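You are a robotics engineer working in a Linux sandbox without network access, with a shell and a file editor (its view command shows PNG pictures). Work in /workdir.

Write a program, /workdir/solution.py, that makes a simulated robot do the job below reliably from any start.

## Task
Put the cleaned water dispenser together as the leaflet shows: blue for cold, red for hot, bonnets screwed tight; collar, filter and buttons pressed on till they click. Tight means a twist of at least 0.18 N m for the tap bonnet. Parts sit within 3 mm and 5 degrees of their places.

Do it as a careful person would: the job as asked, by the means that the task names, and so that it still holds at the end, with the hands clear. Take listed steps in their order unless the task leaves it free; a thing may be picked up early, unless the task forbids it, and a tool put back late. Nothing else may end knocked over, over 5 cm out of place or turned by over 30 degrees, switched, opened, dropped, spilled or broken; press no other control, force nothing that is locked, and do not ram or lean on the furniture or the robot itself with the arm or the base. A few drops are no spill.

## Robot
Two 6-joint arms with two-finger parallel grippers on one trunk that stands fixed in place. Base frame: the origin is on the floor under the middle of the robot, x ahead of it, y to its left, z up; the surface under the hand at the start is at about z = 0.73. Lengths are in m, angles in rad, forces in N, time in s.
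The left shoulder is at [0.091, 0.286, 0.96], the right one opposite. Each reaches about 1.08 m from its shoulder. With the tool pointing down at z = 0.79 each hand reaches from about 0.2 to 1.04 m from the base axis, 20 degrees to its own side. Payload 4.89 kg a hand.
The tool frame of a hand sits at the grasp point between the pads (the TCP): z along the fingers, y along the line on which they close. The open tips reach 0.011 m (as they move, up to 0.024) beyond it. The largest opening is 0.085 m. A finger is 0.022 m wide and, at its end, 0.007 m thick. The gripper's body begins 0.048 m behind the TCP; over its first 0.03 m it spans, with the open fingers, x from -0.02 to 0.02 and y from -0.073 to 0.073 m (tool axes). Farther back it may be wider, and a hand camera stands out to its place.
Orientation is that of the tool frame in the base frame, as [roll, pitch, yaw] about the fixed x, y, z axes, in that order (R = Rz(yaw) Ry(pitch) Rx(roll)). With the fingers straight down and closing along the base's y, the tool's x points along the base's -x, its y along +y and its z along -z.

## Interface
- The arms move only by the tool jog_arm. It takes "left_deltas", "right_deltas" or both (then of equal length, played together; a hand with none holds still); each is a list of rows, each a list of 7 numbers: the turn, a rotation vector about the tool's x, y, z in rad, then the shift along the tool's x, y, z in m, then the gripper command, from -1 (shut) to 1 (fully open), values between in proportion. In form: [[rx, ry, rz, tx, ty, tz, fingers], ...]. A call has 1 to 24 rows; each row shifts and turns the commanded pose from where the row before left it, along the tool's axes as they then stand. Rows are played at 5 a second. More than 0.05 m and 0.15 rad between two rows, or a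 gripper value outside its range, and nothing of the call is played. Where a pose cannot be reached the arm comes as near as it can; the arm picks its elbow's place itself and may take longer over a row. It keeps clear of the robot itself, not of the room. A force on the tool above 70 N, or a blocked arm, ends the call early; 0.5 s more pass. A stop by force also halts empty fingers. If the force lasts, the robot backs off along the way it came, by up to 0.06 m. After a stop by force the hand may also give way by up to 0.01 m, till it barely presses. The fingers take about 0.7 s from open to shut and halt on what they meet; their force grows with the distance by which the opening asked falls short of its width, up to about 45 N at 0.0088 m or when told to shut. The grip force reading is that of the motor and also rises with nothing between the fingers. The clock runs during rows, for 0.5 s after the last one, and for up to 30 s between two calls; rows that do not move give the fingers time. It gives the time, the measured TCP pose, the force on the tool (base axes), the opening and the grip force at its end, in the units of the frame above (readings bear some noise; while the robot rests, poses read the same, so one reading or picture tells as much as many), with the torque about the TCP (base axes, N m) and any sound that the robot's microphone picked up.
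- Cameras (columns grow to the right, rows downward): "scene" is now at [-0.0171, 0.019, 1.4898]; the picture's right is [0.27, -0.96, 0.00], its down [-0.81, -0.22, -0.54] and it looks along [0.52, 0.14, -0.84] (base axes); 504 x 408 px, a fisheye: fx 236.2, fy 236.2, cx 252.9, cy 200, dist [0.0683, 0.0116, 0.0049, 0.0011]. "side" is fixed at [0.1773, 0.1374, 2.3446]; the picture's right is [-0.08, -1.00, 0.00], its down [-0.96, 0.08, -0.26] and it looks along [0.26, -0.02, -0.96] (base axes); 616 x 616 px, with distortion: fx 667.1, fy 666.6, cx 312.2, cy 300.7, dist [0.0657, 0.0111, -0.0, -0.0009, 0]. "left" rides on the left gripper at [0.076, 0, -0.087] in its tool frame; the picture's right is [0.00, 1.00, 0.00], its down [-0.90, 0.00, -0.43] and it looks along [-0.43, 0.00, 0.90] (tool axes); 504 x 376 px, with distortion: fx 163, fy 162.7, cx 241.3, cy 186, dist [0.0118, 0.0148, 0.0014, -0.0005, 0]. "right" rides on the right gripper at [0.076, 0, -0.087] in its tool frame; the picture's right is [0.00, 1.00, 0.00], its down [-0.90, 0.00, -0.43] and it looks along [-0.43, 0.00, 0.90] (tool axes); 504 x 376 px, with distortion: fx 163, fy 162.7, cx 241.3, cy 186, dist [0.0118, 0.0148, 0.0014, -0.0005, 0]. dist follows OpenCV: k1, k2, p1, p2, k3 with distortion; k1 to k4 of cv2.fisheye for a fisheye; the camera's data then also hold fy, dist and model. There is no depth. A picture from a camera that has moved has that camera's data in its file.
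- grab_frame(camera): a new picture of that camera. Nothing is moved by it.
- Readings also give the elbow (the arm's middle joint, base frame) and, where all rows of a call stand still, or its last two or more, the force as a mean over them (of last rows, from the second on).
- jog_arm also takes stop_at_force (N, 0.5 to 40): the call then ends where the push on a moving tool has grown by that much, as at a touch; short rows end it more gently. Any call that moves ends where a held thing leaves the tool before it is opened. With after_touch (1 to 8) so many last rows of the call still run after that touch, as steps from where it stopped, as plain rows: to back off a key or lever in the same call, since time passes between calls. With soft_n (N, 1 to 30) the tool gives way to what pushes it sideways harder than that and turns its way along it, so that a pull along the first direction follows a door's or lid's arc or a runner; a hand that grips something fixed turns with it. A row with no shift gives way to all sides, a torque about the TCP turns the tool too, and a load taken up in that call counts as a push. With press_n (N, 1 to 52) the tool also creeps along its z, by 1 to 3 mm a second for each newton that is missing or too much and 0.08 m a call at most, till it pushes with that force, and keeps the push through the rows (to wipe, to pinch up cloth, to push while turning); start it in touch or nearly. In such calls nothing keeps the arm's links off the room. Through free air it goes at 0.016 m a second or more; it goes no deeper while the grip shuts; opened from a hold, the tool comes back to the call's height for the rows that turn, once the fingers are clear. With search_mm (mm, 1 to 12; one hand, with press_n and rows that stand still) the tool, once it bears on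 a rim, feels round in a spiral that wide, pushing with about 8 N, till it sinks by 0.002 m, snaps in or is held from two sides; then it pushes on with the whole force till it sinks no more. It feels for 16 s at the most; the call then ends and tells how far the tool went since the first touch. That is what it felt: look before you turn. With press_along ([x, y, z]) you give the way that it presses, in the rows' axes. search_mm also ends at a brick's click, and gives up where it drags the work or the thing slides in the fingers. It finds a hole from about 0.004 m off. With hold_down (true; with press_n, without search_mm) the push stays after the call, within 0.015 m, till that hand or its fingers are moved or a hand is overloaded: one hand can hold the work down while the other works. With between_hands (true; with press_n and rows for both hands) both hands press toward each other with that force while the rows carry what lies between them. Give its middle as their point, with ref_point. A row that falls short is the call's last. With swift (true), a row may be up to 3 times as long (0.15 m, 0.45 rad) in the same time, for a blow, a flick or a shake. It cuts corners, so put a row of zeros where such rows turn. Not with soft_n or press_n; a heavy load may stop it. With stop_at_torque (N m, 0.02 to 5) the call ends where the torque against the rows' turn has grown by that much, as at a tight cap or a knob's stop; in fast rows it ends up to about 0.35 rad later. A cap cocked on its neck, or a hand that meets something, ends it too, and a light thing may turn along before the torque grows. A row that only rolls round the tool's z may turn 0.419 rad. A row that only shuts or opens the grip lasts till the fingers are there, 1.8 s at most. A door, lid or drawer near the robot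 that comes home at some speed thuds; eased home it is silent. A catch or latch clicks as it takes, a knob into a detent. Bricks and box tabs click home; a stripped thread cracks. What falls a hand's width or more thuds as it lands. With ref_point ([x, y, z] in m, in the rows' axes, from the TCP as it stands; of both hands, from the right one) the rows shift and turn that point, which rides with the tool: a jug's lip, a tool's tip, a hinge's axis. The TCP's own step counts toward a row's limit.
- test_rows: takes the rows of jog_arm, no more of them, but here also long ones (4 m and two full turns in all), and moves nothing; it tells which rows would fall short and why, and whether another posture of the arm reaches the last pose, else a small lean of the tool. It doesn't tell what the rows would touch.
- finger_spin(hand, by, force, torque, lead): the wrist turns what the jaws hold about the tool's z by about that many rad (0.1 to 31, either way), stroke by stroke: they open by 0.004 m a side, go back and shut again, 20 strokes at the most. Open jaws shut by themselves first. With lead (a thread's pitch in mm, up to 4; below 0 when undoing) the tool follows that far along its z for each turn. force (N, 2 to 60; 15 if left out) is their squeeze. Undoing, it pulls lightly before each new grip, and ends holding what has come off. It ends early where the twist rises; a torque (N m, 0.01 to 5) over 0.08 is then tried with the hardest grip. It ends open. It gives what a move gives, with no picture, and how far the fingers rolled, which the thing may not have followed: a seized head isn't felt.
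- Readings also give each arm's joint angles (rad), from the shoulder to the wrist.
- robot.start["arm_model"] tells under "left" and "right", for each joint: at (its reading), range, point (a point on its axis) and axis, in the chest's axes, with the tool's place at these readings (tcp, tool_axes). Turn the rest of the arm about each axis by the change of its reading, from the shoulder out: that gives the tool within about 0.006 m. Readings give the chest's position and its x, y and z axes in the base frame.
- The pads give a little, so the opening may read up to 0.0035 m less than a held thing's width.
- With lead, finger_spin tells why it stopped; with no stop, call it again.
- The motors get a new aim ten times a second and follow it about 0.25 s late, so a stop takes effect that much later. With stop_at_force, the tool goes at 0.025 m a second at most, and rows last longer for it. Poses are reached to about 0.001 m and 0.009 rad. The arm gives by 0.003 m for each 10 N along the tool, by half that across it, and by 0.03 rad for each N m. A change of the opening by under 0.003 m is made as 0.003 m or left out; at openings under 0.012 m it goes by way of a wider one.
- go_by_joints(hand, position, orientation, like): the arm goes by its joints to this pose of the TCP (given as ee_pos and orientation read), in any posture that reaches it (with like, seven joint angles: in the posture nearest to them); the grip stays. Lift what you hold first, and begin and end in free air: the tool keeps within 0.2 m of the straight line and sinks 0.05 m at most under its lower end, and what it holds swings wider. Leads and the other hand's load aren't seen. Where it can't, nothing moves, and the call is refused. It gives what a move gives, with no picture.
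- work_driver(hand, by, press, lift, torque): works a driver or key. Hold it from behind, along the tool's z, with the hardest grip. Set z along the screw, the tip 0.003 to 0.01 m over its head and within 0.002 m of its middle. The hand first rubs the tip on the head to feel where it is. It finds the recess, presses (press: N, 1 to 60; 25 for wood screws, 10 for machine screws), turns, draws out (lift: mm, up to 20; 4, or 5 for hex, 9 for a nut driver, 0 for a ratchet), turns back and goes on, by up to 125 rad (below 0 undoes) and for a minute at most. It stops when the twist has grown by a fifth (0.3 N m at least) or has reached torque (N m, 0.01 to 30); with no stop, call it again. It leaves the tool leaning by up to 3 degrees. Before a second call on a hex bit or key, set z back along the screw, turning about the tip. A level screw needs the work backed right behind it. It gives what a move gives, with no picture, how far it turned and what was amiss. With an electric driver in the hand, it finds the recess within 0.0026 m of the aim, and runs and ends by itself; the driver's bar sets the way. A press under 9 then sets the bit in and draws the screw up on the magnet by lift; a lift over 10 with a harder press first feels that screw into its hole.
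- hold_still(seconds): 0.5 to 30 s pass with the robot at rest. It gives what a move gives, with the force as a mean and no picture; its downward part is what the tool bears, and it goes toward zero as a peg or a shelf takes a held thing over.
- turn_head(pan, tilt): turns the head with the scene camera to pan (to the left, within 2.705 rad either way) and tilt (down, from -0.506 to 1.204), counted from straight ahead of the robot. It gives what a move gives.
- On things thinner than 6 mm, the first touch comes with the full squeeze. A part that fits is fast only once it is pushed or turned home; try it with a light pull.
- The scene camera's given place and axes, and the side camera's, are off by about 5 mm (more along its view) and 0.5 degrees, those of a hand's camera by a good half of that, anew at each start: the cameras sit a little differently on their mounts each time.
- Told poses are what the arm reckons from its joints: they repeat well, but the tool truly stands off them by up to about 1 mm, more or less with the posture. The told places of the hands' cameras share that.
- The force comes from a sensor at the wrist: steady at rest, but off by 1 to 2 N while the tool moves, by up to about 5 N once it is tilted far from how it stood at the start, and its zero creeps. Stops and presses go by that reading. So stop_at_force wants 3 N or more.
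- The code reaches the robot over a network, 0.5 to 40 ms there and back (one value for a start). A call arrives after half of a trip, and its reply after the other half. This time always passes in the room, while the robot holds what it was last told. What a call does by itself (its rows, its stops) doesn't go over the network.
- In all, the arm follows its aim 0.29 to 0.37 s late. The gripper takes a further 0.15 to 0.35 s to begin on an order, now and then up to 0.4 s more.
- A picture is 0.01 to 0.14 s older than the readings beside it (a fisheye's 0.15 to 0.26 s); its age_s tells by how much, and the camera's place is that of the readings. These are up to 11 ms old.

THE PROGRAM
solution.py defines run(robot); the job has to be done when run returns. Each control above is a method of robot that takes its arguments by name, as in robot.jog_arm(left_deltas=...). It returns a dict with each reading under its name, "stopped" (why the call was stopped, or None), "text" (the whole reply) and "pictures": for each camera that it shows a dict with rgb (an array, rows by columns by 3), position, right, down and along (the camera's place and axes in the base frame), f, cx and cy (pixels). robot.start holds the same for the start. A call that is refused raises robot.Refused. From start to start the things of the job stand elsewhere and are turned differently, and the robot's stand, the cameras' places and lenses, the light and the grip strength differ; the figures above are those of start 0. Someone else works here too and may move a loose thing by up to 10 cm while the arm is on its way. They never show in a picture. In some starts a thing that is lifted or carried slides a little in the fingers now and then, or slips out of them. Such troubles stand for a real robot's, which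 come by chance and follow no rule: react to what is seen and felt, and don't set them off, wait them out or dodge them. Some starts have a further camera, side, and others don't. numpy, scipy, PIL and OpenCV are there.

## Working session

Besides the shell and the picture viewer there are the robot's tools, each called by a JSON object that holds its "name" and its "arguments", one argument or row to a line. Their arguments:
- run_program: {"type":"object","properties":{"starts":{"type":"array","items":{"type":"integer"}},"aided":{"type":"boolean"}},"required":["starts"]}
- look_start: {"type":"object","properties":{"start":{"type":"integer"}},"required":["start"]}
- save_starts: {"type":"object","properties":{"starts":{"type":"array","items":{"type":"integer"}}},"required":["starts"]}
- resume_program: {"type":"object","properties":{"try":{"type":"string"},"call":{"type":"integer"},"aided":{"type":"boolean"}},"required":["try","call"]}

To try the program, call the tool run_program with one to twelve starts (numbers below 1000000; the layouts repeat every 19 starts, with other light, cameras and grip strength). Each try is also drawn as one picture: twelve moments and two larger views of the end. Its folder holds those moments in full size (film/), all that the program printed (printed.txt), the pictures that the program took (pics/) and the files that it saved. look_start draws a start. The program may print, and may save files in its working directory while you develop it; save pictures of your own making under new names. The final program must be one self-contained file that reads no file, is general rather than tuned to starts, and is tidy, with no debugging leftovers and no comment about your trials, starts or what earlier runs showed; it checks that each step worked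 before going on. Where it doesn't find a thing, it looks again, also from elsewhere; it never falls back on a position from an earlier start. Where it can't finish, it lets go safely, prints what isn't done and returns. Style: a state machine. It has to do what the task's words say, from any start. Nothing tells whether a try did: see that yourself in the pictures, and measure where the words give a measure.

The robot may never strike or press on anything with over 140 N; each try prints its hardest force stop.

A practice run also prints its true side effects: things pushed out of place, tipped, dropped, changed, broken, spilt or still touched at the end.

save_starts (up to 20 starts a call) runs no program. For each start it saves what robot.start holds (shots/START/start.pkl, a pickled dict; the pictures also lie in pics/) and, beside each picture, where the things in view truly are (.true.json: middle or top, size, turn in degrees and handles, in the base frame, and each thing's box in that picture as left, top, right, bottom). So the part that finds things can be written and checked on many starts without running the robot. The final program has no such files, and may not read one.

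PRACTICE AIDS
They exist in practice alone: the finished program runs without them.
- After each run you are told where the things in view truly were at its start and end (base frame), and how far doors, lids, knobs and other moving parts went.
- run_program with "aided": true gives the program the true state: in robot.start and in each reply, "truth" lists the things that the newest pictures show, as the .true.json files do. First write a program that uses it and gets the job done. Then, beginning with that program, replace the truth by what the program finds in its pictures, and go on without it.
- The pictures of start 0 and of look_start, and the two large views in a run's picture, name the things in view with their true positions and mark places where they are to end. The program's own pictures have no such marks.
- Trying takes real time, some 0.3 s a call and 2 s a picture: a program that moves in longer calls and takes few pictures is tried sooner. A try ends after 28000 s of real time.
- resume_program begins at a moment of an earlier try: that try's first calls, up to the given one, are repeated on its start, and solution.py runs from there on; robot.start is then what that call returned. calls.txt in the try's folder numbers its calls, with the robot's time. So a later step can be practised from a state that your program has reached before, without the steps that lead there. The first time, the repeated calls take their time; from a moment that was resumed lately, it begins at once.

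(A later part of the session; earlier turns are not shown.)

```bash
cd /workdir; ls; wc -l src/*.py; cat src/a_head.py src/b_shapes.py
```

```text
dev
pics
runs
shots
solution.py
src
start0
tmp
   30 src/a_head.py
  273 src/b_shapes.py
  143 src/c_arm.py
  342 src/d_plan.py
  124 src/e_motion.py
  171 src/f1_view.py
  273 src/f2_sight.py
  432 src/g_job.py
 1788 total
"""Assembles the desk water dispenser in the order of its leaflet.

The hand cameras find the dispenser, the parts and whatever else stands on the table. A model of
both arms is used to choose grasps and ways that touch nothing. A state machine then takes part
after part: look, pick, carry, align, insert, fasten, check. Units are m, rad, N and N m.
"""
import functools
import itertools
from collections import namedtuple
from dataclasses import dataclass, field, replace

import cv2
import numpy as np
from scipy import ndimage
from scipy.spatial.transform import Rotation

PI = np.pi
UP = np.array([0.0, 0.0, 1.0])


class Trouble(Exception):
    """A step did not go as it should."""


class Slip(Trouble):
    """The held part has left the fingers."""


def DEBUG(*a, **k):
    pass


# ------------------------------------------------------------------------------------------------
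# Shapes of the things
# ------------------------------------------------------------------------------------------------

def wrap(angle):
    return (angle + PI) % (2 * PI) - PI


def turn(vector):
    return Rotation.from_rotvec(vector).as_matrix()


def turn_z(angle):
    c, s = np.cos(angle), np.sin(angle)
    return np.array([[c, -s, 0.0], [s, c, 0.0], [0.0, 0.0, 1.0]])


def length(vectors):
    return np.linalg.norm(vectors, axis=-1)


class Frame:
    """A place and three axes (the columns of `axes`)."""

    def __init__(self, origin, axes):
        self.origin, self.axes = np.array(origin, float), np.array(axes, float)

    @classmethod
    def level(cls, x, y, z, yaw=0.0):
        return cls((x, y, z), turn_z(yaw))

    @property
    def yaw(self):
        return np.arctan2(-self.axes[0, 1], self.axes[1, 1])

    @property
    def tilt(self):
        return np.arccos(np.clip(self.axes[2, 2], -1, 1))

    def outer(self, points):
        return np.asarray(points) @ self.axes.T + self.origin

    def inner(self, points):
        return (np.asarray(points) - self.origin) @ self.axes

    def inverse(self):
        return Frame(-self.origin @ self.axes, self.axes.T)

    def __matmul__(self, other):
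        return Frame(self.outer(other.origin), self.axes @ other.axes)


@dataclass(frozen=True)
class Solid:
    """An upright rounded box: a rectangle of half sides dx, dy about (x, y), widened by radius."""
    z0: float
    z1: float
    radius: float
    dx: float = 0.0
    dy: float = 0.0
    x: float = 0.0
    y: float = 0.0
    taper: float = 0.0

    def distance(self, points):
        u = np.abs(points[:, 0] - self.x) - self.dx
        v = np.abs(points[:, 1] - self.y) - self.dy
        side = np.hypot(np.maximum(u, 0), np.maximum(v, 0)) + np.minimum(np.maximum(u, v), 0) - self.radius
        lid = np.maximum(self.z0 - points[:, 2], points[:, 2] - self.z1)
        return np.hypot(np.maximum(side, 0), np.maximum(lid, 0)) + np.minimum(np.maximum(side, lid), 0)

    def corners(self):
        """Points round the bottom and top rims; the solid is their convex hull."""
        angle = (np.arange(32) + 0.5) * PI / 16
        way = np.c_[np.cos(angle), np.sin(angle)]
        core = np.sign(way) * (self.dx, self.dy) + (self.x, self.y)
        return np.vstack([np.c_[core + way * radius, np.full(32, z)]
                          for radius, z in ((self.radius - self.taper, self.z0), (self.radius, self.z1))])


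@dataclass(frozen=True)
class Kind:
    """A sort of part, standing on its foot. The fingers take it `width` wide, their tips at `tips`.

    Once it has fallen over, it rests at one of the `tilts` (in degrees). Where its outline does not tell
    its foot from its top, the `socket` in its foot does (a radius).
    """
    name: str
    solids: tuple
    width: float
    tips: float
    tilts: tuple = ()
    socket: float = 0.0
    oblong: bool = False

    @property
    def height(self):
        return max(s.z1 for s in self.solids)

    @property
    def radius(self):
        return max(np.hypot(s.dx, s.dy) + s.radius for s in self.solids)

    def resting(self, x, y, table, yaw=0.0, tilt=0.0):
        """The frame of the part as it rests on the table with its middle over x, y."""
        axes = turn_z(yaw) @ turn((0, tilt, 0))
        lowest = min((solid.corners @ axes[2]).min() for solid in self.solids)
        return Frame((*((x, y) - axes[:2, 2] * self.height / 2), table - lowest), axes)


BAFFLE = Kind("baffle", (Solid(0, .031, .013), Solid(.031, .034, .05), Solid(.034, .052, .007)), .014, .037, (40, 157))
COLLAR = Kind("collar", (Solid(0, .018, .0515, taper=.0065), Solid(.018, .03, .062), Solid(.03, .056, .010)),
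              .020, .034)
FILTER = Kind("filter", (Solid(0, .026, .012),), .024, .007, (90,), .005)
VALVE = Kind("valve", (Solid(0, .012, .009, taper=.0012), Solid(.012, .058, .0035)), .007, .040, (97,))
SPRING = Kind("spring", (Solid(0, .024, .007),), .014, .012, (90,))
BONNET = Kind("bonnet", (Solid(0, .020, .018),), .036, .004, (90,), .0135)
BUTTON = Kind("button", (Solid(0, .016, .012),), .024, .003, (90,), .0035)
PAN = Kind("pan", (Solid(0, .024, .003, .026, .072),), .058, .008, oblong=True)
GRILLE = Kind("grille", (Solid(0, .009, .0005, .0245, .07), Solid(.009, .023, .007)), .014, .011, oblong=True)

# The dispenser's frame lies on the table under the middle of its body, x toward the taps.
BODY = Solid(0, .205, .017, .078, .078)
TANK = Solid(.125, .4, .052, x=-.002)
NIPPLE = Solid(.205, .215, .005, x=.070, y=.072)
TAP_X, COLD_Y, HOT_Y, TAP_TOP = .145, -.035, .035, .165
LEDGE = Solid(0, .004, 0, .045, .081, x=.14)
FITTINGS = (NIPPLE, LEDGE, Solid(0, .02, 0, .01, .081, x=.1055),
            *(Solid(0, .02, 0, .0405, .0025, x=.1355, y=y) for y in (-.0785, .0785)),
            *(solid for y in (COLD_Y, HOT_Y) for solid in (
                Solid(.125, TAP_TOP, .0135, x=TAP_X, y=y), Solid(.105, .125, .008, x=TAP_X, y=y),
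                Solid(.128, .150, 0, .02, .010, x=.115, y=y))))

# A step puts a part's foot at `seat` in the dispenser's frame. On its way down, the foot can first meet
# something at the height `meet`. The way down ends at `short` from the seat, and `fastening` does the rest.
Step = namedtuple("Step", "label kind colour seat meet short fastening")
STEPS = (
    Step("baffle", BAFFLE, "blue", (TANK.x, 0, .130), .205, (0, 0, 0), "rest"),
    Step("collar", COLLAR, "grey", (TANK.x, 0, .187), .205, (0, 0, .001), "press"),
    Step("filter", FILTER, "green", (NIPPLE.x, NIPPLE.y, .205), .215, (0, 0, .001), "press"),
    Step("cold valve", VALVE, "blue", (TAP_X, COLD_Y, .132), .165, (0, 0, 0), "rest"),
    Step("hot valve", VALVE, "red", (TAP_X, HOT_Y, .132), .165, (0, 0, 0), "rest"),
    Step("cold spring", SPRING, "grey", (TAP_X, COLD_Y, .146), .190, (0, 0, .009), "rest"),
    Step("hot spring", SPRING, "grey", (TAP_X, HOT_Y, .146), .190, (0, 0, .009), "rest"),
    Step("cold bonnet", BONNET, "dark", (TAP_X, COLD_Y, .1545), .190, (0, 0, .0045), "screw"),
    Step("hot bonnet", BONNET, "dark", (TAP_X, HOT_Y, .1545), .190, (0, 0, .0045), "screw"),
    Step("cold button", BUTTON, "blue", (TAP_X, COLD_Y, .181), .190, (0, 0, .001), "press"),
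    Step("hot button", BUTTON, "red", (TAP_X, HOT_Y, .181), .190, (0, 0, .001), "press"),
    Step("drip pan", PAN, "dark", (TAP_X, 0, .004), .020, (.008, 0, 0), "rest"),
    Step("grille", GRILLE, "grey", (TAP_X, 0, .019), .028, (.014, 0, .009), "rest"),
)


def standoff(step):
    """How far above the place of release a part is lined up."""
    return step.meet + 0.008 - step.seat[2] - step.short[2]


@dataclass(eq=False)
class Part:
    """A loose part, with the frame of its foot."""
    kind: Kind
    colour: str
    frame: Frame
    score: float = 1.0
    foot_known: bool = False

    @property
    def middle(self):
        return self.frame.outer((0, 0, self.kind.height / 2))

    @property
    def has_heading(self):
        """Whether it matters how the part is turned on the table."""
        return self.kind.oblong or np.sin(self.frame.tilt) > 0.1

    def swap_ends(self):
        self.frame = self.frame @ Frame((0, 0, self.kind.height), np.diag((1, -1, -1)))


def dispenser_distance(points):
    """Distance of points, given in the dispenser's frame, from the bare dispenser."""
    distance = np.maximum(BODY.distance(points), -TANK.distance(points))
    front = points[:, 0] > 0.02
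    near = points[front]
    distance[front] = np.min([distance[front]] + [solid.distance(near) for solid in FITTINGS], axis=0)
    return distance


class Clutter:
    """Whatever else may stand on the table, as a grid of distances."""
    CELL = 0.01
    SHAPE = (120, 190, 42)
    TALLEST = 0.27

    def __init__(self, table):
        """Till it has been looked at, all the space over the table counts as taken."""
        self.corner = np.array([0.1, -0.95, table]) + self.CELL / 2
        self.cells = np.moveaxis(np.indices(self.SHAPE), 0, -1) * self.CELL + self.corner
        self.low = self.cells[..., 2] < table + self.TALLEST
        self.fill(self.low & (self.cells[..., 0] > 0.32), self.cells[..., 0, 0] > 0.32)

    def fill(self, occupied, tabletop):
        occupied[-1, -1, 0] = True
        self.field = (ndimage.distance_transform_edt(~occupied) - 0.5) * self.CELL
        self.tabletop = ndimage.distance_transform_edt(tabletop) * self.CELL

    def distance(self, points):
        return ndimage.map_coordinates(self.field, ((points - self.corner) / self.CELL).T, order=1, mode="nearest")

    def inland(self, xy):
        """How far within the table's edge these places lie."""
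        cells = (np.atleast_2d(xy)[:, :2] - self.corner[:2]) / self.CELL
        return ndimage.map_coordinates(self.tabletop, cells.T, order=1, mode="nearest")


@dataclass
class World:
    """All that is known of the table and the things on it."""
    table: float
    clutter: Clutter
    dispenser: Frame = None
    loose: list = field(default_factory=list)
    fitted: list = field(default_factory=list)
    sides: tuple = (-0.6, 0.6)

    def seat(self, step):
        return self.dispenser @ Frame.level(*step.seat)

    def release(self, step):
        return self.seat(step) @ Frame.level(*step.short)

    def bodies(self, without=None):
        """Kind and frame of each part, loose or fitted."""
        return ([(part.kind, part.frame) for part in self.loose if part is not without]
                + [(step.kind, self.seat(step)) for step in self.fitted])

    def from_things(self, points, without=None, horizon=0.0):
        """Distance of the points from the dispenser and the parts; exact up to `horizon`."""
        distance = np.ones(len(points))

        def nearby(frame, extent):
            offset = points - frame.origin
            return np.flatnonzero(np.einsum("ij,ij->i", offset, offset) < (extent + horizon) ** 2)

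        if self.dispenser:
            i = nearby(self.dispenser, 0.25)
            distance[i] = dispenser_distance(self.dispenser.inner(points[i]))
        for kind, frame in self.bodies(without):
            i = nearby(frame, np.hypot(kind.radius, kind.height))
            local = frame.inner(points[i])
            for solid in kind.solids if len(i) else ():
                distance[i] = np.minimum(distance[i], solid.distance(local))
        return distance

    def gaps(self, points, radii, without=None, horizon=0.06):
        """Free space round each of the spheres, up to `horizon`."""
        gap = np.minimum(points[:, 2] - self.table, np.minimum(points[:, 1] - self.sides[0], self.sides[1] - points[:, 1]))
        gap = np.minimum(gap - radii, horizon)
        low = np.flatnonzero(points[:, 2] - radii < self.table + Clutter.TALLEST + horizon)
        points, radii = points[low], radii[low]
        gap[low] = np.minimum(gap[low], np.minimum(self.clutter.distance(points),
                                                   self.from_things(points, without, radii + horizon)) - radii)
        return gap

    def in_line_of_sight(self, eye, points, without=None):
        way = (eye - points) / length(eye - points)[:, None]
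        steps = np.minimum(0.004 * 1.32 ** np.arange(17), length(eye - points)[:, None])
        along = points[:, None] + steps[..., None] * way[:, None]
        return self.from_things(along.reshape(-1, 3), without).reshape(steps.shape).min(1, initial=1) > -0.0003
```

```bash
cd /workdir; cat src/c_arm.py src/d_plan.py
```

```text
# ------------------------------------------------------------------------------------------------
# Model of the arms
# ------------------------------------------------------------------------------------------------
# A pose is [x, y, z, yaw, lean]: the jaws always close along a level line, and the tool leans about
# that line. With yaw 0 the camera is on the robot's side; a positive lean turns the camera upward.

FULL_OPENING = 0.085
PAD_HALF_WIDTH = 0.011
CAMERA = (0.076, 0.0, -0.087)


def tool_axes(poses):
    poses = np.asarray(poses)
    cy, sy, cl, sl = np.cos(poses[..., 3]), np.sin(poses[..., 3]), np.cos(poses[..., 4]), np.sin(poses[..., 4])
    return np.stack([np.stack([-cl * cy, -cl * sy, sl], -1), np.stack([-sy, cy, 0 * cy], -1),
                     np.stack([-sl * cy, -sl * sy, -cl], -1)], -1)


def tool_frame(pose):
    return Frame(pose[:3], tool_axes(pose))


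def raised(pose, height):
    return np.asarray(pose) + np.multiply.outer(height, (0, 0, 1.0, 0, 0))


def leaned(pose, angle, pivot):
    """The pose, leaning further by this angle about a point."""
    further = pose + (0, 0, 0, 0, angle * np.sign(pose[4]))
    further[:3] = pivot - tool_axes(further) @ tool_frame(pose).inner(pivot)
    return further


def following(pose, moved):
    """The pose, shifted and turned on the table along with a thing that has been `moved`."""
    return np.r_[moved.outer(pose[:3]), pose[3] + moved.yaw, pose[4]]


def tip_depth(opening):
    """How far the fingertips reach beyond the TCP."""
    return np.sqrt(.0575 ** 2 - (opening / 2 - .0057) ** 2) - .033


def chain(a, b, count):
    return np.linspace(np.asarray(a, float), np.asarray(b, float), count)


@functools.lru_cache(maxsize=64)
def hand_spheres(opening):
    """Rows of x, y, z, radius, slack in the tool frame. The pads' slack lets them come closer to things."""
    pad, tip = opening / 2, tip_depth(opening)
    joint = np.array([pad + .0075, tip - .0445])
    knuckle = joint + (.018, -.0065)
    swing = 0.57 - np.arcsin((pad - .0057) / .0575)
    crank = np.array([.0306 + .0318 * np.cos(swing), -.0835 + .0318 * np.sin(swing)])
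    links = ((chain((pad + .0005, tip), (pad + .007, tip), 2), (-.011, .011), 0.0, .003),
             (chain((pad + .004, tip - .004), (pad + .004, tip - .036), 5), (-.007, 0, .007), .004, .003),
             (chain((pad + .007, tip - .018), knuckle, 5), (-.007, .007), .0055, .001),
             (chain(knuckle, crank, 7)[1:], (-.0075, .0075), .006, 0.0),
             (chain(crank, (.0306, -.0835), 3)[1:], (-.008, .008), .008, 0.0),
             (chain(joint, (.0132, -.0775), 5)[:-1], (-.0135, .0135), .006, 0.0))
    fingers = [(x, side * y, z, radius, slack) for line, across, radius, slack in links
               for y, z in line for x in across for side in (-1, 1)]
    body = [(0, y, -.068, .021) for y in (-.022, 0, .022)] + [(0, y, -.10, .033) for y in (-.012, .012)]
    body += [(0, 0, -.125, .042), (0, 0, -.16, .046), (0, 0, -.20, .048), (0, 0, -.235, .05), (0, 0, -.265, .05),
             (.082, -.006, -.10, .024), (.082, .006, -.10, .024), (.055, 0, -.115, .017),
             (-.043, -.005, -.098, .02), (-.043, .005, -.098, .02), (-.043, 0, -.112, .022)]
    return np.array(fingers + [(*sphere, 0.0) for sphere in body])


def part_spheres(kind, frame):
    """Spheres round a part whose foot has this frame."""
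    spheres = []
    for solid in kind.solids:
        radius = min(solid.radius + solid.dx, max((solid.z1 - solid.z0) / 2, .005))
        rims = solid.corners[32::2] if solid.radius + solid.dy > 2 * radius else np.zeros((1, 3))
        rims = rims - np.sign(rims) * radius * 0.7
        for z in np.arange(solid.z0, solid.z1, 1.5 * radius) + min(radius, (solid.z1 - solid.z0) / 2):
            for share in (1.0, 0.4) if solid.dy else (1.0,):
                spheres += [(*frame.outer((x, y * share, min(z, solid.z1))), radius * 1.2, 0.0) for x, y, _ in rims]
    return np.array(spheres)


class ArmModel:
    """Inverse kinematics and the room that the links take, for the posture with the elbow up."""

    def __init__(self, model, chest):
        points, tcp = np.array(model["point"]), np.array(model["tcp"])
        self.base = np.array(chest) + points[0]
        self.inward = -np.sign(self.base[1])
        across = np.array(model["axis"][1])
        along = [p - across * (p @ across) for p in points - points[0]]
        self.upper, self.fore = length(along[3]), length(along[4] - along[3])
        self.offset = (points[5] - points[0]) @ across
        self.link = abs((points[6] - points[5]) @ model["axis"][5])
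        self.tool = abs((tcp - points[5]) @ model["axis"][6])

    def solve(self, poses):
        """Joint angles and places for each pose, and its `ease`: the least room to a limit, in rad."""
        axes = tool_axes(poses)
        wrist = poses[:, :3] - self.tool * axes[:, :, 2]
        to = wrist - self.base
        radial = np.sqrt(np.maximum(to[:, 0] ** 2 + to[:, 1] ** 2 - self.offset ** 2, 1e-6))
        heading = np.arctan2(to[:, 1], to[:, 0]) - np.arctan2(self.offset, radial)
        ahead = np.stack([np.cos(heading), np.sin(heading), 0 * heading], -1)
        across = np.cross(UP, ahead)
        link = np.cross(axes[:, :, 2], across)
        square = length(link)
        link /= np.maximum(square, 1e-6)[:, None]
        link_ahead = np.sum(link * ahead, -1)
        r, h = radial - self.link * link_ahead, to[:, 2] - self.link * link[:, 2]
        cosine = (r * r + h * h - self.upper ** 2 - self.fore ** 2) / (2 * self.upper * self.fore)
        bend = np.arccos(np.clip(cosine, -1, 1))
        rise = np.arctan2(r, h) - np.arctan2(self.fore * np.sin(bend), self.upper + self.fore * np.cos(bend))
        nod = rise + bend - np.arctan2(-link[:, 2], link_ahead)
        roll = np.arctan2(np.sum(link * axes[:, :, 1], -1), -np.sum(link * axes[:, :, 0], -1))
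        ease = np.min([bend - 0.2, 2.6 - bend, 3.0 - np.abs(roll), square - 0.3, nod - 0.1, 3.3 - nod,
                       1.3 - np.abs(heading), 4 * (radial - 0.2)], axis=0)
        elbow = self.base + self.upper * (np.sin(rise)[:, None] * ahead + np.cos(rise)[:, None] * UP)
        return dict(ease=ease, bend=bend, yaw=heading - roll, elbow=elbow, wrist=wrist, link=link,
                    inward=self.inward * across)

    def unwound(self, poses):
        """The same poses, with the yaw that lies within the range of the last joint."""
        poses = np.array(poses, float)
        flat = poses.reshape(-1, 5)
        yaw = self.solve(flat)["yaw"]
        flat[:, 3] = yaw + wrap(flat[:, 3] - yaw)
        return poses

    def link_spheres(self, joints):
        """Centres (poses, spheres, 3) and radii of spheres round the links."""
        inward, elbow, wrist, link = (joints[name] for name in ("inward", "elbow", "wrist", "link"))
        knee = wrist - self.link * link
        pieces = ((self.base + .138 * inward, elbow + .138 * inward, 9, .056),
                  (elbow + .15 * inward, elbow, 4, .066),
                  (elbow, knee - .127 * inward, 11, .047),
                  (knee - .145 * inward, knee, 5, .05),
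                  (knee - .015 * link, wrist + .015 * link, 4, .05))
        return (np.concatenate([chain(a, b, count) for a, b, count, _ in pieces]).swapaxes(0, 1),
                np.concatenate([np.full(count, radius) for _, _, count, radius in pieces]))


# ------------------------------------------------------------------------------------------------
# Planning
# ------------------------------------------------------------------------------------------------

# How the hand holds a part: the width between the pads and, in the part's frame, the hand's lean and yaw
# and the place of the fingertips.
Grasp = namedtuple("Grasp", "width lean yaw tip")
# One carry: the hand takes the part at `pick` and sets it down at `place`, on the seat or on `spot`.
Carry = namedtuple("Carry", "cost side grasp pick place spot", defaults=[None])

LEAST_GAP = 0.003
HOVER = 0.04
YAWS = np.arange(36) * PI / 18
LEANS = np.radians([0, -10, 10, -20, 20, -30, 30, -40, 40, -45, 45])
STEEP_LEANS = np.radians([45, 50, 55, 60, 65, -35, -40, -45])
PAN_DIP = np.radians(5)
TRUNK = Solid(0, .82, 0, .17, .58, x=.02)


def taking_width(grasp):
    return grasp.width + 0.014


def leaving_width(grasp):
    return max(grasp.width + 0.008, 0.014)


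def upright_grasp(width, tips, lean, yaw=0.0, x=0.0, y=0.0):
    """The grasp of a standing part at x, y, with the lowest edge of the fingertips at the height `tips`."""
    past = 0.014 * lean * np.cos(lean)
    return Grasp(width, lean, yaw, (x - past * np.cos(yaw), y - past * np.sin(yaw), tips + PAD_HALF_WIDTH * abs(np.sin(lean))))


def holding_poses(foot, yaws, grasp, tilt=0.0):
    """Poses in which the pads hold a part whose foot is at `foot`, one for each of the part's yaws."""
    yaws = np.asarray(yaws, float)
    poses = np.stack(np.broadcast_arrays(0.0, 0.0, 0.0, yaws + grasp.yaw, grasp.lean + tilt * np.cos(grasp.yaw)), -1)
    x, y, z = turn((0, tilt, 0)) @ grasp.tip
    aside = (x + 1j * y) * np.exp(1j * yaws)
    tips = foot + np.stack([aside.real, aside.imag, z + 0 * yaws], -1)
    poses[..., :3] = tips - tool_axes(poses)[..., 2] * tip_depth(grasp.width)
    return poses


def pressing_pose(top, yaw, lean):
    """The pose in which the lowest edge of the shut fingertips rests on this point."""
    pose = np.array([0, 0, 0, yaw, lean])
    edge = -PAD_HALF_WIDTH * np.sign(lean) if abs(lean) > 0.05 else 0.0
    pose[:3] = top - tool_axes(pose) @ (edge, 0, tip_depth(0.0))
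    return pose


def part_yaws(kind, frame):
    """The yaws that a part in this frame may as well be said to have."""
    return frame.yaw + (YAWS[:1] if np.sin(frame.tilt) > 0.1 else YAWS[::18] if kind.oblong else YAWS)


def moving_grasps(kind):
    """Grasps from above, by the part's middle."""
    yaws = (PI / 2,) if kind is PAN else YAWS[:18:3] if kind is GRILLE else (0.0,)
    return [upright_grasp(kind.width, kind.tips, lean, yaw) for lean in LEANS for yaw in yaws]


def fitting_grasps(kind):
    """Pan and grille go under the taps, so they are held near one end: the pan by its front wall."""
    if not kind.oblong:
        return moving_grasps(kind)
    width, tips, x, ys = (.0025, .013, .0277, (.035, .045)) if kind is PAN else (.05, .002, 0.0, (.045, .055))
    return [upright_grasp(width, tips, lean, end * np.sign(lean) * PI / 2, x, end * y)
            for lean in STEEP_LEANS for end in (-1, 1) for y in ys]


@functools.lru_cache(maxsize=None)
def turning_grasps(kind, tilt, final):
    """Grasps by which a round part that rests at one tilt can be set down at another (both in degrees)."""
    tips = np.mgrid[-.016:.0161:.001, 0:1, -.016:.075:.001].reshape(3, -1).T
    finger = np.mgrid[-PAD_HALF_WIDTH:PAD_HALF_WIDTH:5j, 0:1, 0:.06:11j].reshape(3, -1).T
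    rests = [kind.resting(0, 0, 0, 0, np.radians(angle)) for angle in (tilt, final)]
    grasps = []
    for slant in np.radians(np.arange(-60 - final, 61 - tilt, 5 if tilt > final + 60 else 15)):
        axes = turn((0, slant, 0))
        points = tips[:, None] + finger @ axes.T
        room = np.min([rest.outer(points)[..., 2].min(1) for rest in rests], axis=0)
        for solid in (solid for solid in kind.solids if solid.radius < 0.02):
            core = (np.outer(np.arange(solid.z0 + .001, solid.z1 - .001, .0005), UP) - tips[:, None]) @ axes
            held = 0.0005 * np.sum((np.abs(core[..., 0]) < .01) & (np.abs(core[..., 2] - .016) < .015), 1)
            able = (room > 0.0015) & (held > 0.003)
            for wider in (other for other in kind.solids if other.radius > solid.radius):
                able &= wider.distance(points.reshape(-1, 3)).reshape(len(tips), -1).min(1) > 0.002
            if able.any():
                best = np.argmax(able * (np.minimum(held, .014) + np.minimum(room, .004) - 0.05 * np.abs(core[..., 0].mean(1))))
                grasps += [Grasp(2 * solid.radius, slant * np.cos(yaw), yaw, tuple(tips[best])) for yaw in (0.0, PI)]
    return grasps


def span(a, b):
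    """A measure of the way between poses: about how far the parts of the hand travel."""
    step = np.asarray(b) - a
    return length(step[..., :3]) + 0.1 * np.abs(step[..., 3]) + 0.25 * np.abs(step[..., 4])


def fine_line(a, b, spacing=0.008):
    return chain(a, b, int(span(a, b) / spacing) + 2)


class Planner:
    """Chooses grasps and ways for one arm at a time, the other standing where `resting` says."""

    def __init__(self, world, arms, resting):
        self.world, self.arms, self.resting = world, arms, dict(resting)
        self.random = np.random.default_rng(0)

    def spheres(self, side, poses, hand):
        arm = self.arms[side]
        joints = arm.solve(poses)
        links, link_radii = arm.link_spheres(joints)
        centres = np.einsum("nij,mj->nmi", tool_axes(poses), hand[:, :3]) + poses[:, None, :3]
        return joints, np.concatenate([links, centres], 1), np.r_[link_radii, hand[:, 3]]

    def examine(self, side, poses, opening, load=None, without=None):
        """For each pose the least free space round the arm (negative if out of reach), and a cost."""
        poses = np.reshape(poses, (-1, 5))
        free, cost = np.full(len(poses), -1.0), np.full(len(poses), np.inf)
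        hand = hand_spheres(round(opening, 3))
        hand = hand if load is None else np.vstack([load, hand])
        able = np.flatnonzero(self.arms[side].solve(poses)["ease"] > 0)
        for batch in np.array_split(able, len(able) // 400 + 1) if len(able) else ():
            joints, centres, radii = self.spheres(side, poses[batch], hand)
            slack = np.r_[np.zeros(len(radii) - len(hand)), hand[:, 4]]
            gaps = self.world.gaps(centres.reshape(-1, 3), np.tile(radii, len(batch)), without)
            gaps = gaps.reshape(len(batch), -1) + slack
            gaps[:, :-len(hand)] -= 0.005
            free[batch] = np.minimum(gaps.min(1), self.robot_gap(side, centres, radii, len(hand)))
            weights = np.where(slack > 0.002, 0.02, radii / 0.02)
            cost[batch] = np.exp(-np.maximum(gaps, 0) / 0.006) @ weights + 1.5 * np.exp(-joints["ease"] / 0.15)
        return free, np.where(free >= LEAST_GAP, cost, np.inf)

    def robot_gap(self, side, centres, radii, hand_size):
        """Free space between an arm and the trunk, its own upper arm and the other arm."""
        def between(points, sizes, others, other_sizes):
            return (length(points[:, :, None] - others[:, None]) - sizes[:, None] - other_sizes).min((1, 2))

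        other = "left" if side == "right" else "right"
        bulky = np.vstack([hand_spheres(FULL_OPENING)[-11:], (0, 0, -.035, .075, 0)])
        _, parked, parked_radii = self.spheres(other, self.resting[other][None], bulky)
        big = np.flatnonzero(radii > 0.02)
        tool = big[big >= len(radii) - hand_size]
        trunk = TRUNK.distance(centres[:, big].reshape(-1, 3)).reshape(len(centres), -1) - radii[big]
        return np.min([trunk.min(1), between(centres[:, big[::2]], radii[big[::2]], parked, parked_radii) - 0.03,
                       between(centres[:, tool], radii[tool], centres[:, :9:2], radii[:9:2]) - 0.03], axis=0)

    def descent_cost(self, side, poses, height, opening, without=None):
        """The cost of coming straight down by `height` onto each of the poses."""
        _, cost = self.examine(side, poses, opening, without=without)
        for lift in np.linspace(0, height, int(height / 0.015) + 2)[:0:-1]:
            able = np.isfinite(cost)
            cost[able] = np.maximum(cost[able], self.examine(side, raised(poses[able], lift), opening, None, without)[1])
        return cost

    def table_option(self, side, part, frame, grasp):
        """Cost and pose of the best way to hold the part where it stands on the table in this frame."""
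        poses = holding_poses(frame.origin, part_yaws(part.kind, frame), grasp, frame.tilt)
        cost = self.descent_cost(side, poses, HOVER, taking_width(grasp), part)
        cost += 0.1 * (1 - np.cos(poses[:, 3]))
        return cost.min(), self.arms[side].unwound(poses[cost.argmin()])

    def seat_option(self, side, step, part, grasp):
        """Cost and pose of the best way to hold the part on its seat, the camera facing the front panel."""
        frame = self.world.release(step)
        poses = holding_poses(frame.origin, part_yaws(step.kind, frame), grasp)
        cost = self.descent_cost(side, poses, standoff(step), leaving_width(grasp), part)
        if step.kind is BONNET:
            room = self.stroke_room(side, step, poses[0, 3] - grasp.yaw, grasp, part, LEAST_GAP)
            cost += np.where(room >= 2, 10 / np.maximum(room, 1), np.inf)
        if step.kind is PAN:
            dipped = poses + (0, 0, 0.012, 0, PAN_DIP * np.sign(grasp.lean))
            cost = np.maximum(cost, self.examine(side, dipped, grasp.width, without=part)[1])
        cost += 0.0 if step.kind.oblong else 0.4 * (1 + np.cos(poses[:, 3] - self.world.dispenser.yaw))
        return cost.min(), self.arms[side].unwound(poses[cost.argmin()])

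    def stroke_room(self, side, step, yaw, grasp, part, gap):
        """From each of the YAWS, counted from `yaw`, by how many of them the hand can turn a bonnet clockwise."""
        poses = holding_poses(self.world.seat(step).origin, yaw + YAWS, grasp)
        able = self.examine(side, poses, leaving_width(grasp), without=part)[0] >= gap
        able &= self.arms[side].solve(poses)["ease"] > 10 * gap
        return np.cumprod([np.roll(able, k) for k in range(13)], axis=0)[1:].sum(0)

    def carries(self, step, parts):
        """Ways to fit one of the parts, best first: directly, or by first setting it down elsewhere."""
        fits = sorted(((cost + 2.5 * abs(grasp.lean) * (not step.kind.oblong), side, grasp, pose)
                       for side in self.arms for grasp in fitting_grasps(step.kind)
                       for cost, pose in [self.seat_option(side, step, parts[0], grasp)] if cost < 1e3),
                      key=lambda fit: fit[0])
        direct = []
        for cost, side, grasp, place in fits:
            if direct and cost > min(carry.cost for carry, _ in direct) + 0.3:
                break
            for part in (part for part in parts if part.frame.tilt < 0.1):
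                more, pick = self.table_option(side, part, part.frame, grasp)
                if more < np.inf:
                    direct.append((Carry(cost + more, side, grasp, pick, place), part))
        direct.sort(key=lambda option: option[0].cost)
        good = [option for option in direct if option[0].cost < fits[0][0] + 3.5]
        yield from good
        for part in parts:
            yield from ((carry, part) for carry in self.handovers(part, fits[:1] + fits[1:12:5]))
        yield from direct[len(good):]

    def free_spots(self, part):
        """Places on the table with room for the part, the roomiest first."""
        xy = np.mgrid[0.3:0.95:0.05, -0.55:0.56:0.05].reshape(2, -1).T
        points = np.c_[xy, np.full(len(xy), self.world.table + 0.1)]
        room = np.min([self.world.gaps(points + height * UP, np.zeros(len(xy)), part, 0.3)
                       for height in (0.0, 0.1)], axis=0)
        for kind, frame in self.world.bodies(part):
            room = np.minimum(room, length(xy - frame.origin[:2]) - kind.radius + 0.03)
        room = np.minimum(room, self.world.clutter.inland(xy) + 0.02) - part.kind.radius
        fit = (room > 0.02) & (self.world.dispenser.inner(points)[:, :2] ** 2 @ (1, 1) > (0.2 + part.kind.radius) ** 2)
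        order = np.argsort(0.1 * length(xy - self.world.dispenser.origin[:2]) - room)
        return xy[order[fit[order]]]

    def takes(self, part, frame, final):
        """Ways to take the part where it rests in this frame, so that it can be set down at the `final` tilt."""
        tilt = round(np.degrees(frame.tilt))
        return sorted(((cost + 2.5 * abs(pose[4]), side, grasp, pose) for side in self.arms
                       for grasp in (turning_grasps(part.kind, tilt, final) if tilt else moving_grasps(part.kind))
                       for cost, pose in [self.table_option(side, part, frame, grasp)] if cost < np.inf),
                      key=lambda take: take[0])

    def moves(self, part, takes, final, onward=lambda frame: 0.0):
        """Carries that leave the part on a free spot at the `final` tilt, in a frame whose `onward` cost is low."""
        kind, found = part.kind, []
        for spot in self.free_spots(part)[:60] if takes else ():
            frames = [kind.resting(*spot, self.world.table, yaw, np.radians(final))
                      for yaw in (YAWS[::3] if final else YAWS[:18:3] if kind.oblong else YAWS[:1])]
            for later, frame in sorted(zip(map(onward, frames), frames), key=lambda pair: pair[0])[:4]:
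                options = (Carry(cost + more + later, side, grasp, pick, place, frame) for cost, side, grasp, pick in takes[:8]
                           for more, place in [self.table_option(side, part, frame, grasp)] if more < np.inf)
                found += itertools.islice(options, 3 * (later < np.inf))
            if len({id(carry.spot) for carry in found}) >= 12:
                break
        return sorted(found, key=lambda carry: carry.cost)[:4]

    def handovers(self, part, fits):
        """Carries to a spot from which one of the `fits` can take the part, or from which it can be stood up."""
        def standing(frame):
            return min([take[0] for take in self.takes(part, frame, 0)], default=np.inf)

        takes = self.takes(part, part.frame, 0)
        for _, side, grasp, _ in fits:
            yield from self.moves(part, takes, 0, lambda frame: self.table_option(side, part, frame, grasp)[0])
        if part.frame.tilt > 0.1:
            final = min(round(np.degrees(part.frame.tilt)), 80 if part.kind is BAFFLE else 97 if part.kind is VALVE else 90)
            yield from self.moves(part, self.takes(part, part.frame, final), final, standing)

    def viewpoints(self, targets, sides, yaws=YAWS[::3], facing=UP):
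        """Sides and poses, best first, from which a camera sees the targets from near by, and from `facing`."""
        targets = targets[::len(targets) // 16 + 1]
        eyes = targets.mean(0) + np.mgrid[-.3:.31:.06, -.3:.31:.06, .14:.45:.06].reshape(3, -1).T
        rays = targets - eyes[:, None]
        sighted = self.world.in_line_of_sight(np.repeat(eyes, len(targets), 0), np.tile(targets, (len(eyes), 1)))
        worth = sighted.reshape(len(eyes), -1) * np.maximum(-rays @ facing / length(rays), 0) ** 2 / (length(rays) + 0.2)
        options = []
        for yaw, lean in itertools.product(yaws, (-0.4, 0.0, 0.4, 0.8)):
            axes = tool_axes((0, 0, 0, yaw, lean))
            x, y, z = np.moveaxis(rays @ axes, -1, 0)
            gain = np.sum(worth * ((np.abs(x) < 0.45 * z) & (np.abs(y) < 0.8 * z)) * z / length(rays), 1) * (1 - 0.15 * abs(lean))
            poses = np.c_[eyes - axes @ CAMERA, np.tile((yaw, lean), (len(eyes), 1))]
            for side in sides:
                able = np.flatnonzero((gain > 0) & (self.arms[side].solve(poses)["ease"] > 0.1))
                able = able[np.argsort(-gain[able])[:30]]
                able = able[self.examine(side, poses[able], FULL_OPENING)[0] > 0.03]
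                options += [(gain[i], side, self.arms[side].unwound(poses[i])) for i in able[:1]]
        return [(side, pose) for _, side, pose in sorted(options, key=lambda option: -option[0])]

    def nudges(self, contact, outward, travel, without):
        """Side and first pose, best first, for shut fingers to push `contact` inward by `travel`."""
        pads, options = hand_spheres(0.0)[:, :4], []
        for side, arm in self.arms.items():
            poses = np.vstack([holding_poses(contact, YAWS, upright_grasp(0, 0, lean)) for lean in (-0.4, 0.4, *STEEP_LEANS)])
            centres = np.einsum("nij,mj->nmi", tool_axes(poses), pads[:, :3]) + poses[:, None, :3] - contact
            lead = np.where(centres[..., 2] - pads[:, 3] < 0.007, pads[:, 3] - centres @ outward, -1.0)
            first = centres[np.arange(len(poses)), lead.argmax(1)] * (1, 1, 0)
            poses[:, :3] += np.outer(lead.max(1), outward) - first + np.outer(first @ outward, outward)
            for aside in (0.0, -0.015, 0.015, -0.03, 0.03):
                moved = poses + np.r_[aside * np.cross(UP, outward), 0, 0]
                cost = self.descent_cost(side, moved, 0.02, 0.0, without) + 60 * abs(aside)
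                cost += self.examine(side, moved - np.r_[travel * outward, 0, 0], 0.0, without=without)[1]
                options += [(cost[i], side, arm.unwound(moved[i])) for i in np.argsort(cost)[:2] if cost[i] < np.inf]
        return [(side, pose) for _, side, pose in sorted(options, key=lambda option: option[0])]

    def route(self, side, start, goal, opening, load=None, without=None):
        """Waypoints from start to goal that touch nothing: up, across and down if that can be done."""
        start, goal = self.arms[side].unwound([start, goal])
        ends = self.examine(side, [start, goal], opening, load, without)[0] - 0.001
        if ends[1] < 0:
            return None

        def clear(a, b, margin):
            line = fine_line(a, b)
            needed = np.minimum(margin, np.minimum(ends[0] + 0.2 * span(start, line), ends[1] + 0.2 * span(goal, line)))
            return all(np.all(self.examine(side, line[part], opening, load, without)[0] >= needed[part])
                       for part in (slice(2, None, 6), slice(None)))

        if span(start, goal) < 0.05 and clear(start, goal, 0.008):
            return [goal]
        lowest = max(start[2], goal[2], self.world.table + 0.14)
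        for margin in (0.025, 0.012):
            for height in lowest + np.arange(0, 0.3, 0.03):
                way = [start, raised(start, height - start[2]), raised(goal, height - goal[2]), goal]
                if all(clear(way[k], way[k + 1], margin) for k in (1, 0, 2)):
                    return way[1:]
        for margin in (0.015, 0.008):
            way = self.explore(start, goal, functools.partial(clear, margin=margin))
            if way:
                return way[1:]
        return None

    def explore(self, start, goal, clear):
        """Grows a tree of straight moves from each end till they meet, and shortens the way."""
        low = np.minimum(start, goal) - (0.2, 0.2, 0.0, 0.4, 0.0)
        high = np.maximum(start, goal) + (0.2, 0.2, 0.3, 0.4, 0.0)
        trees = [[start]], [[goal]]
        for count in range(500):
            grown, other = trees if count % 2 else trees[::-1]
            aim = self.random.uniform(low, high)
            branch = min(grown, key=lambda way: span(way[-1], aim))
            tip = branch[-1] + (aim - branch[-1]) * min(1.0, self.random.uniform(0.03, 0.15) / span(branch[-1], aim))
            if not clear(branch[-1], tip):
                continue
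            grown.append(branch + [tip])
            meeting = min(other, key=lambda way: span(way[-1], tip))
            if clear(tip, meeting[-1]):
                way = grown[-1] + meeting[::-1]
                way, short = (way if grown is trees[0] else way[::-1]), [start]
                while len(way) > 1:
                    way = way[next(k for k in range(len(way) - 1, 0, -1) if k == 1 or clear(way[0], way[k])):]
                    short.append(way[0])
                return short
        return None
```

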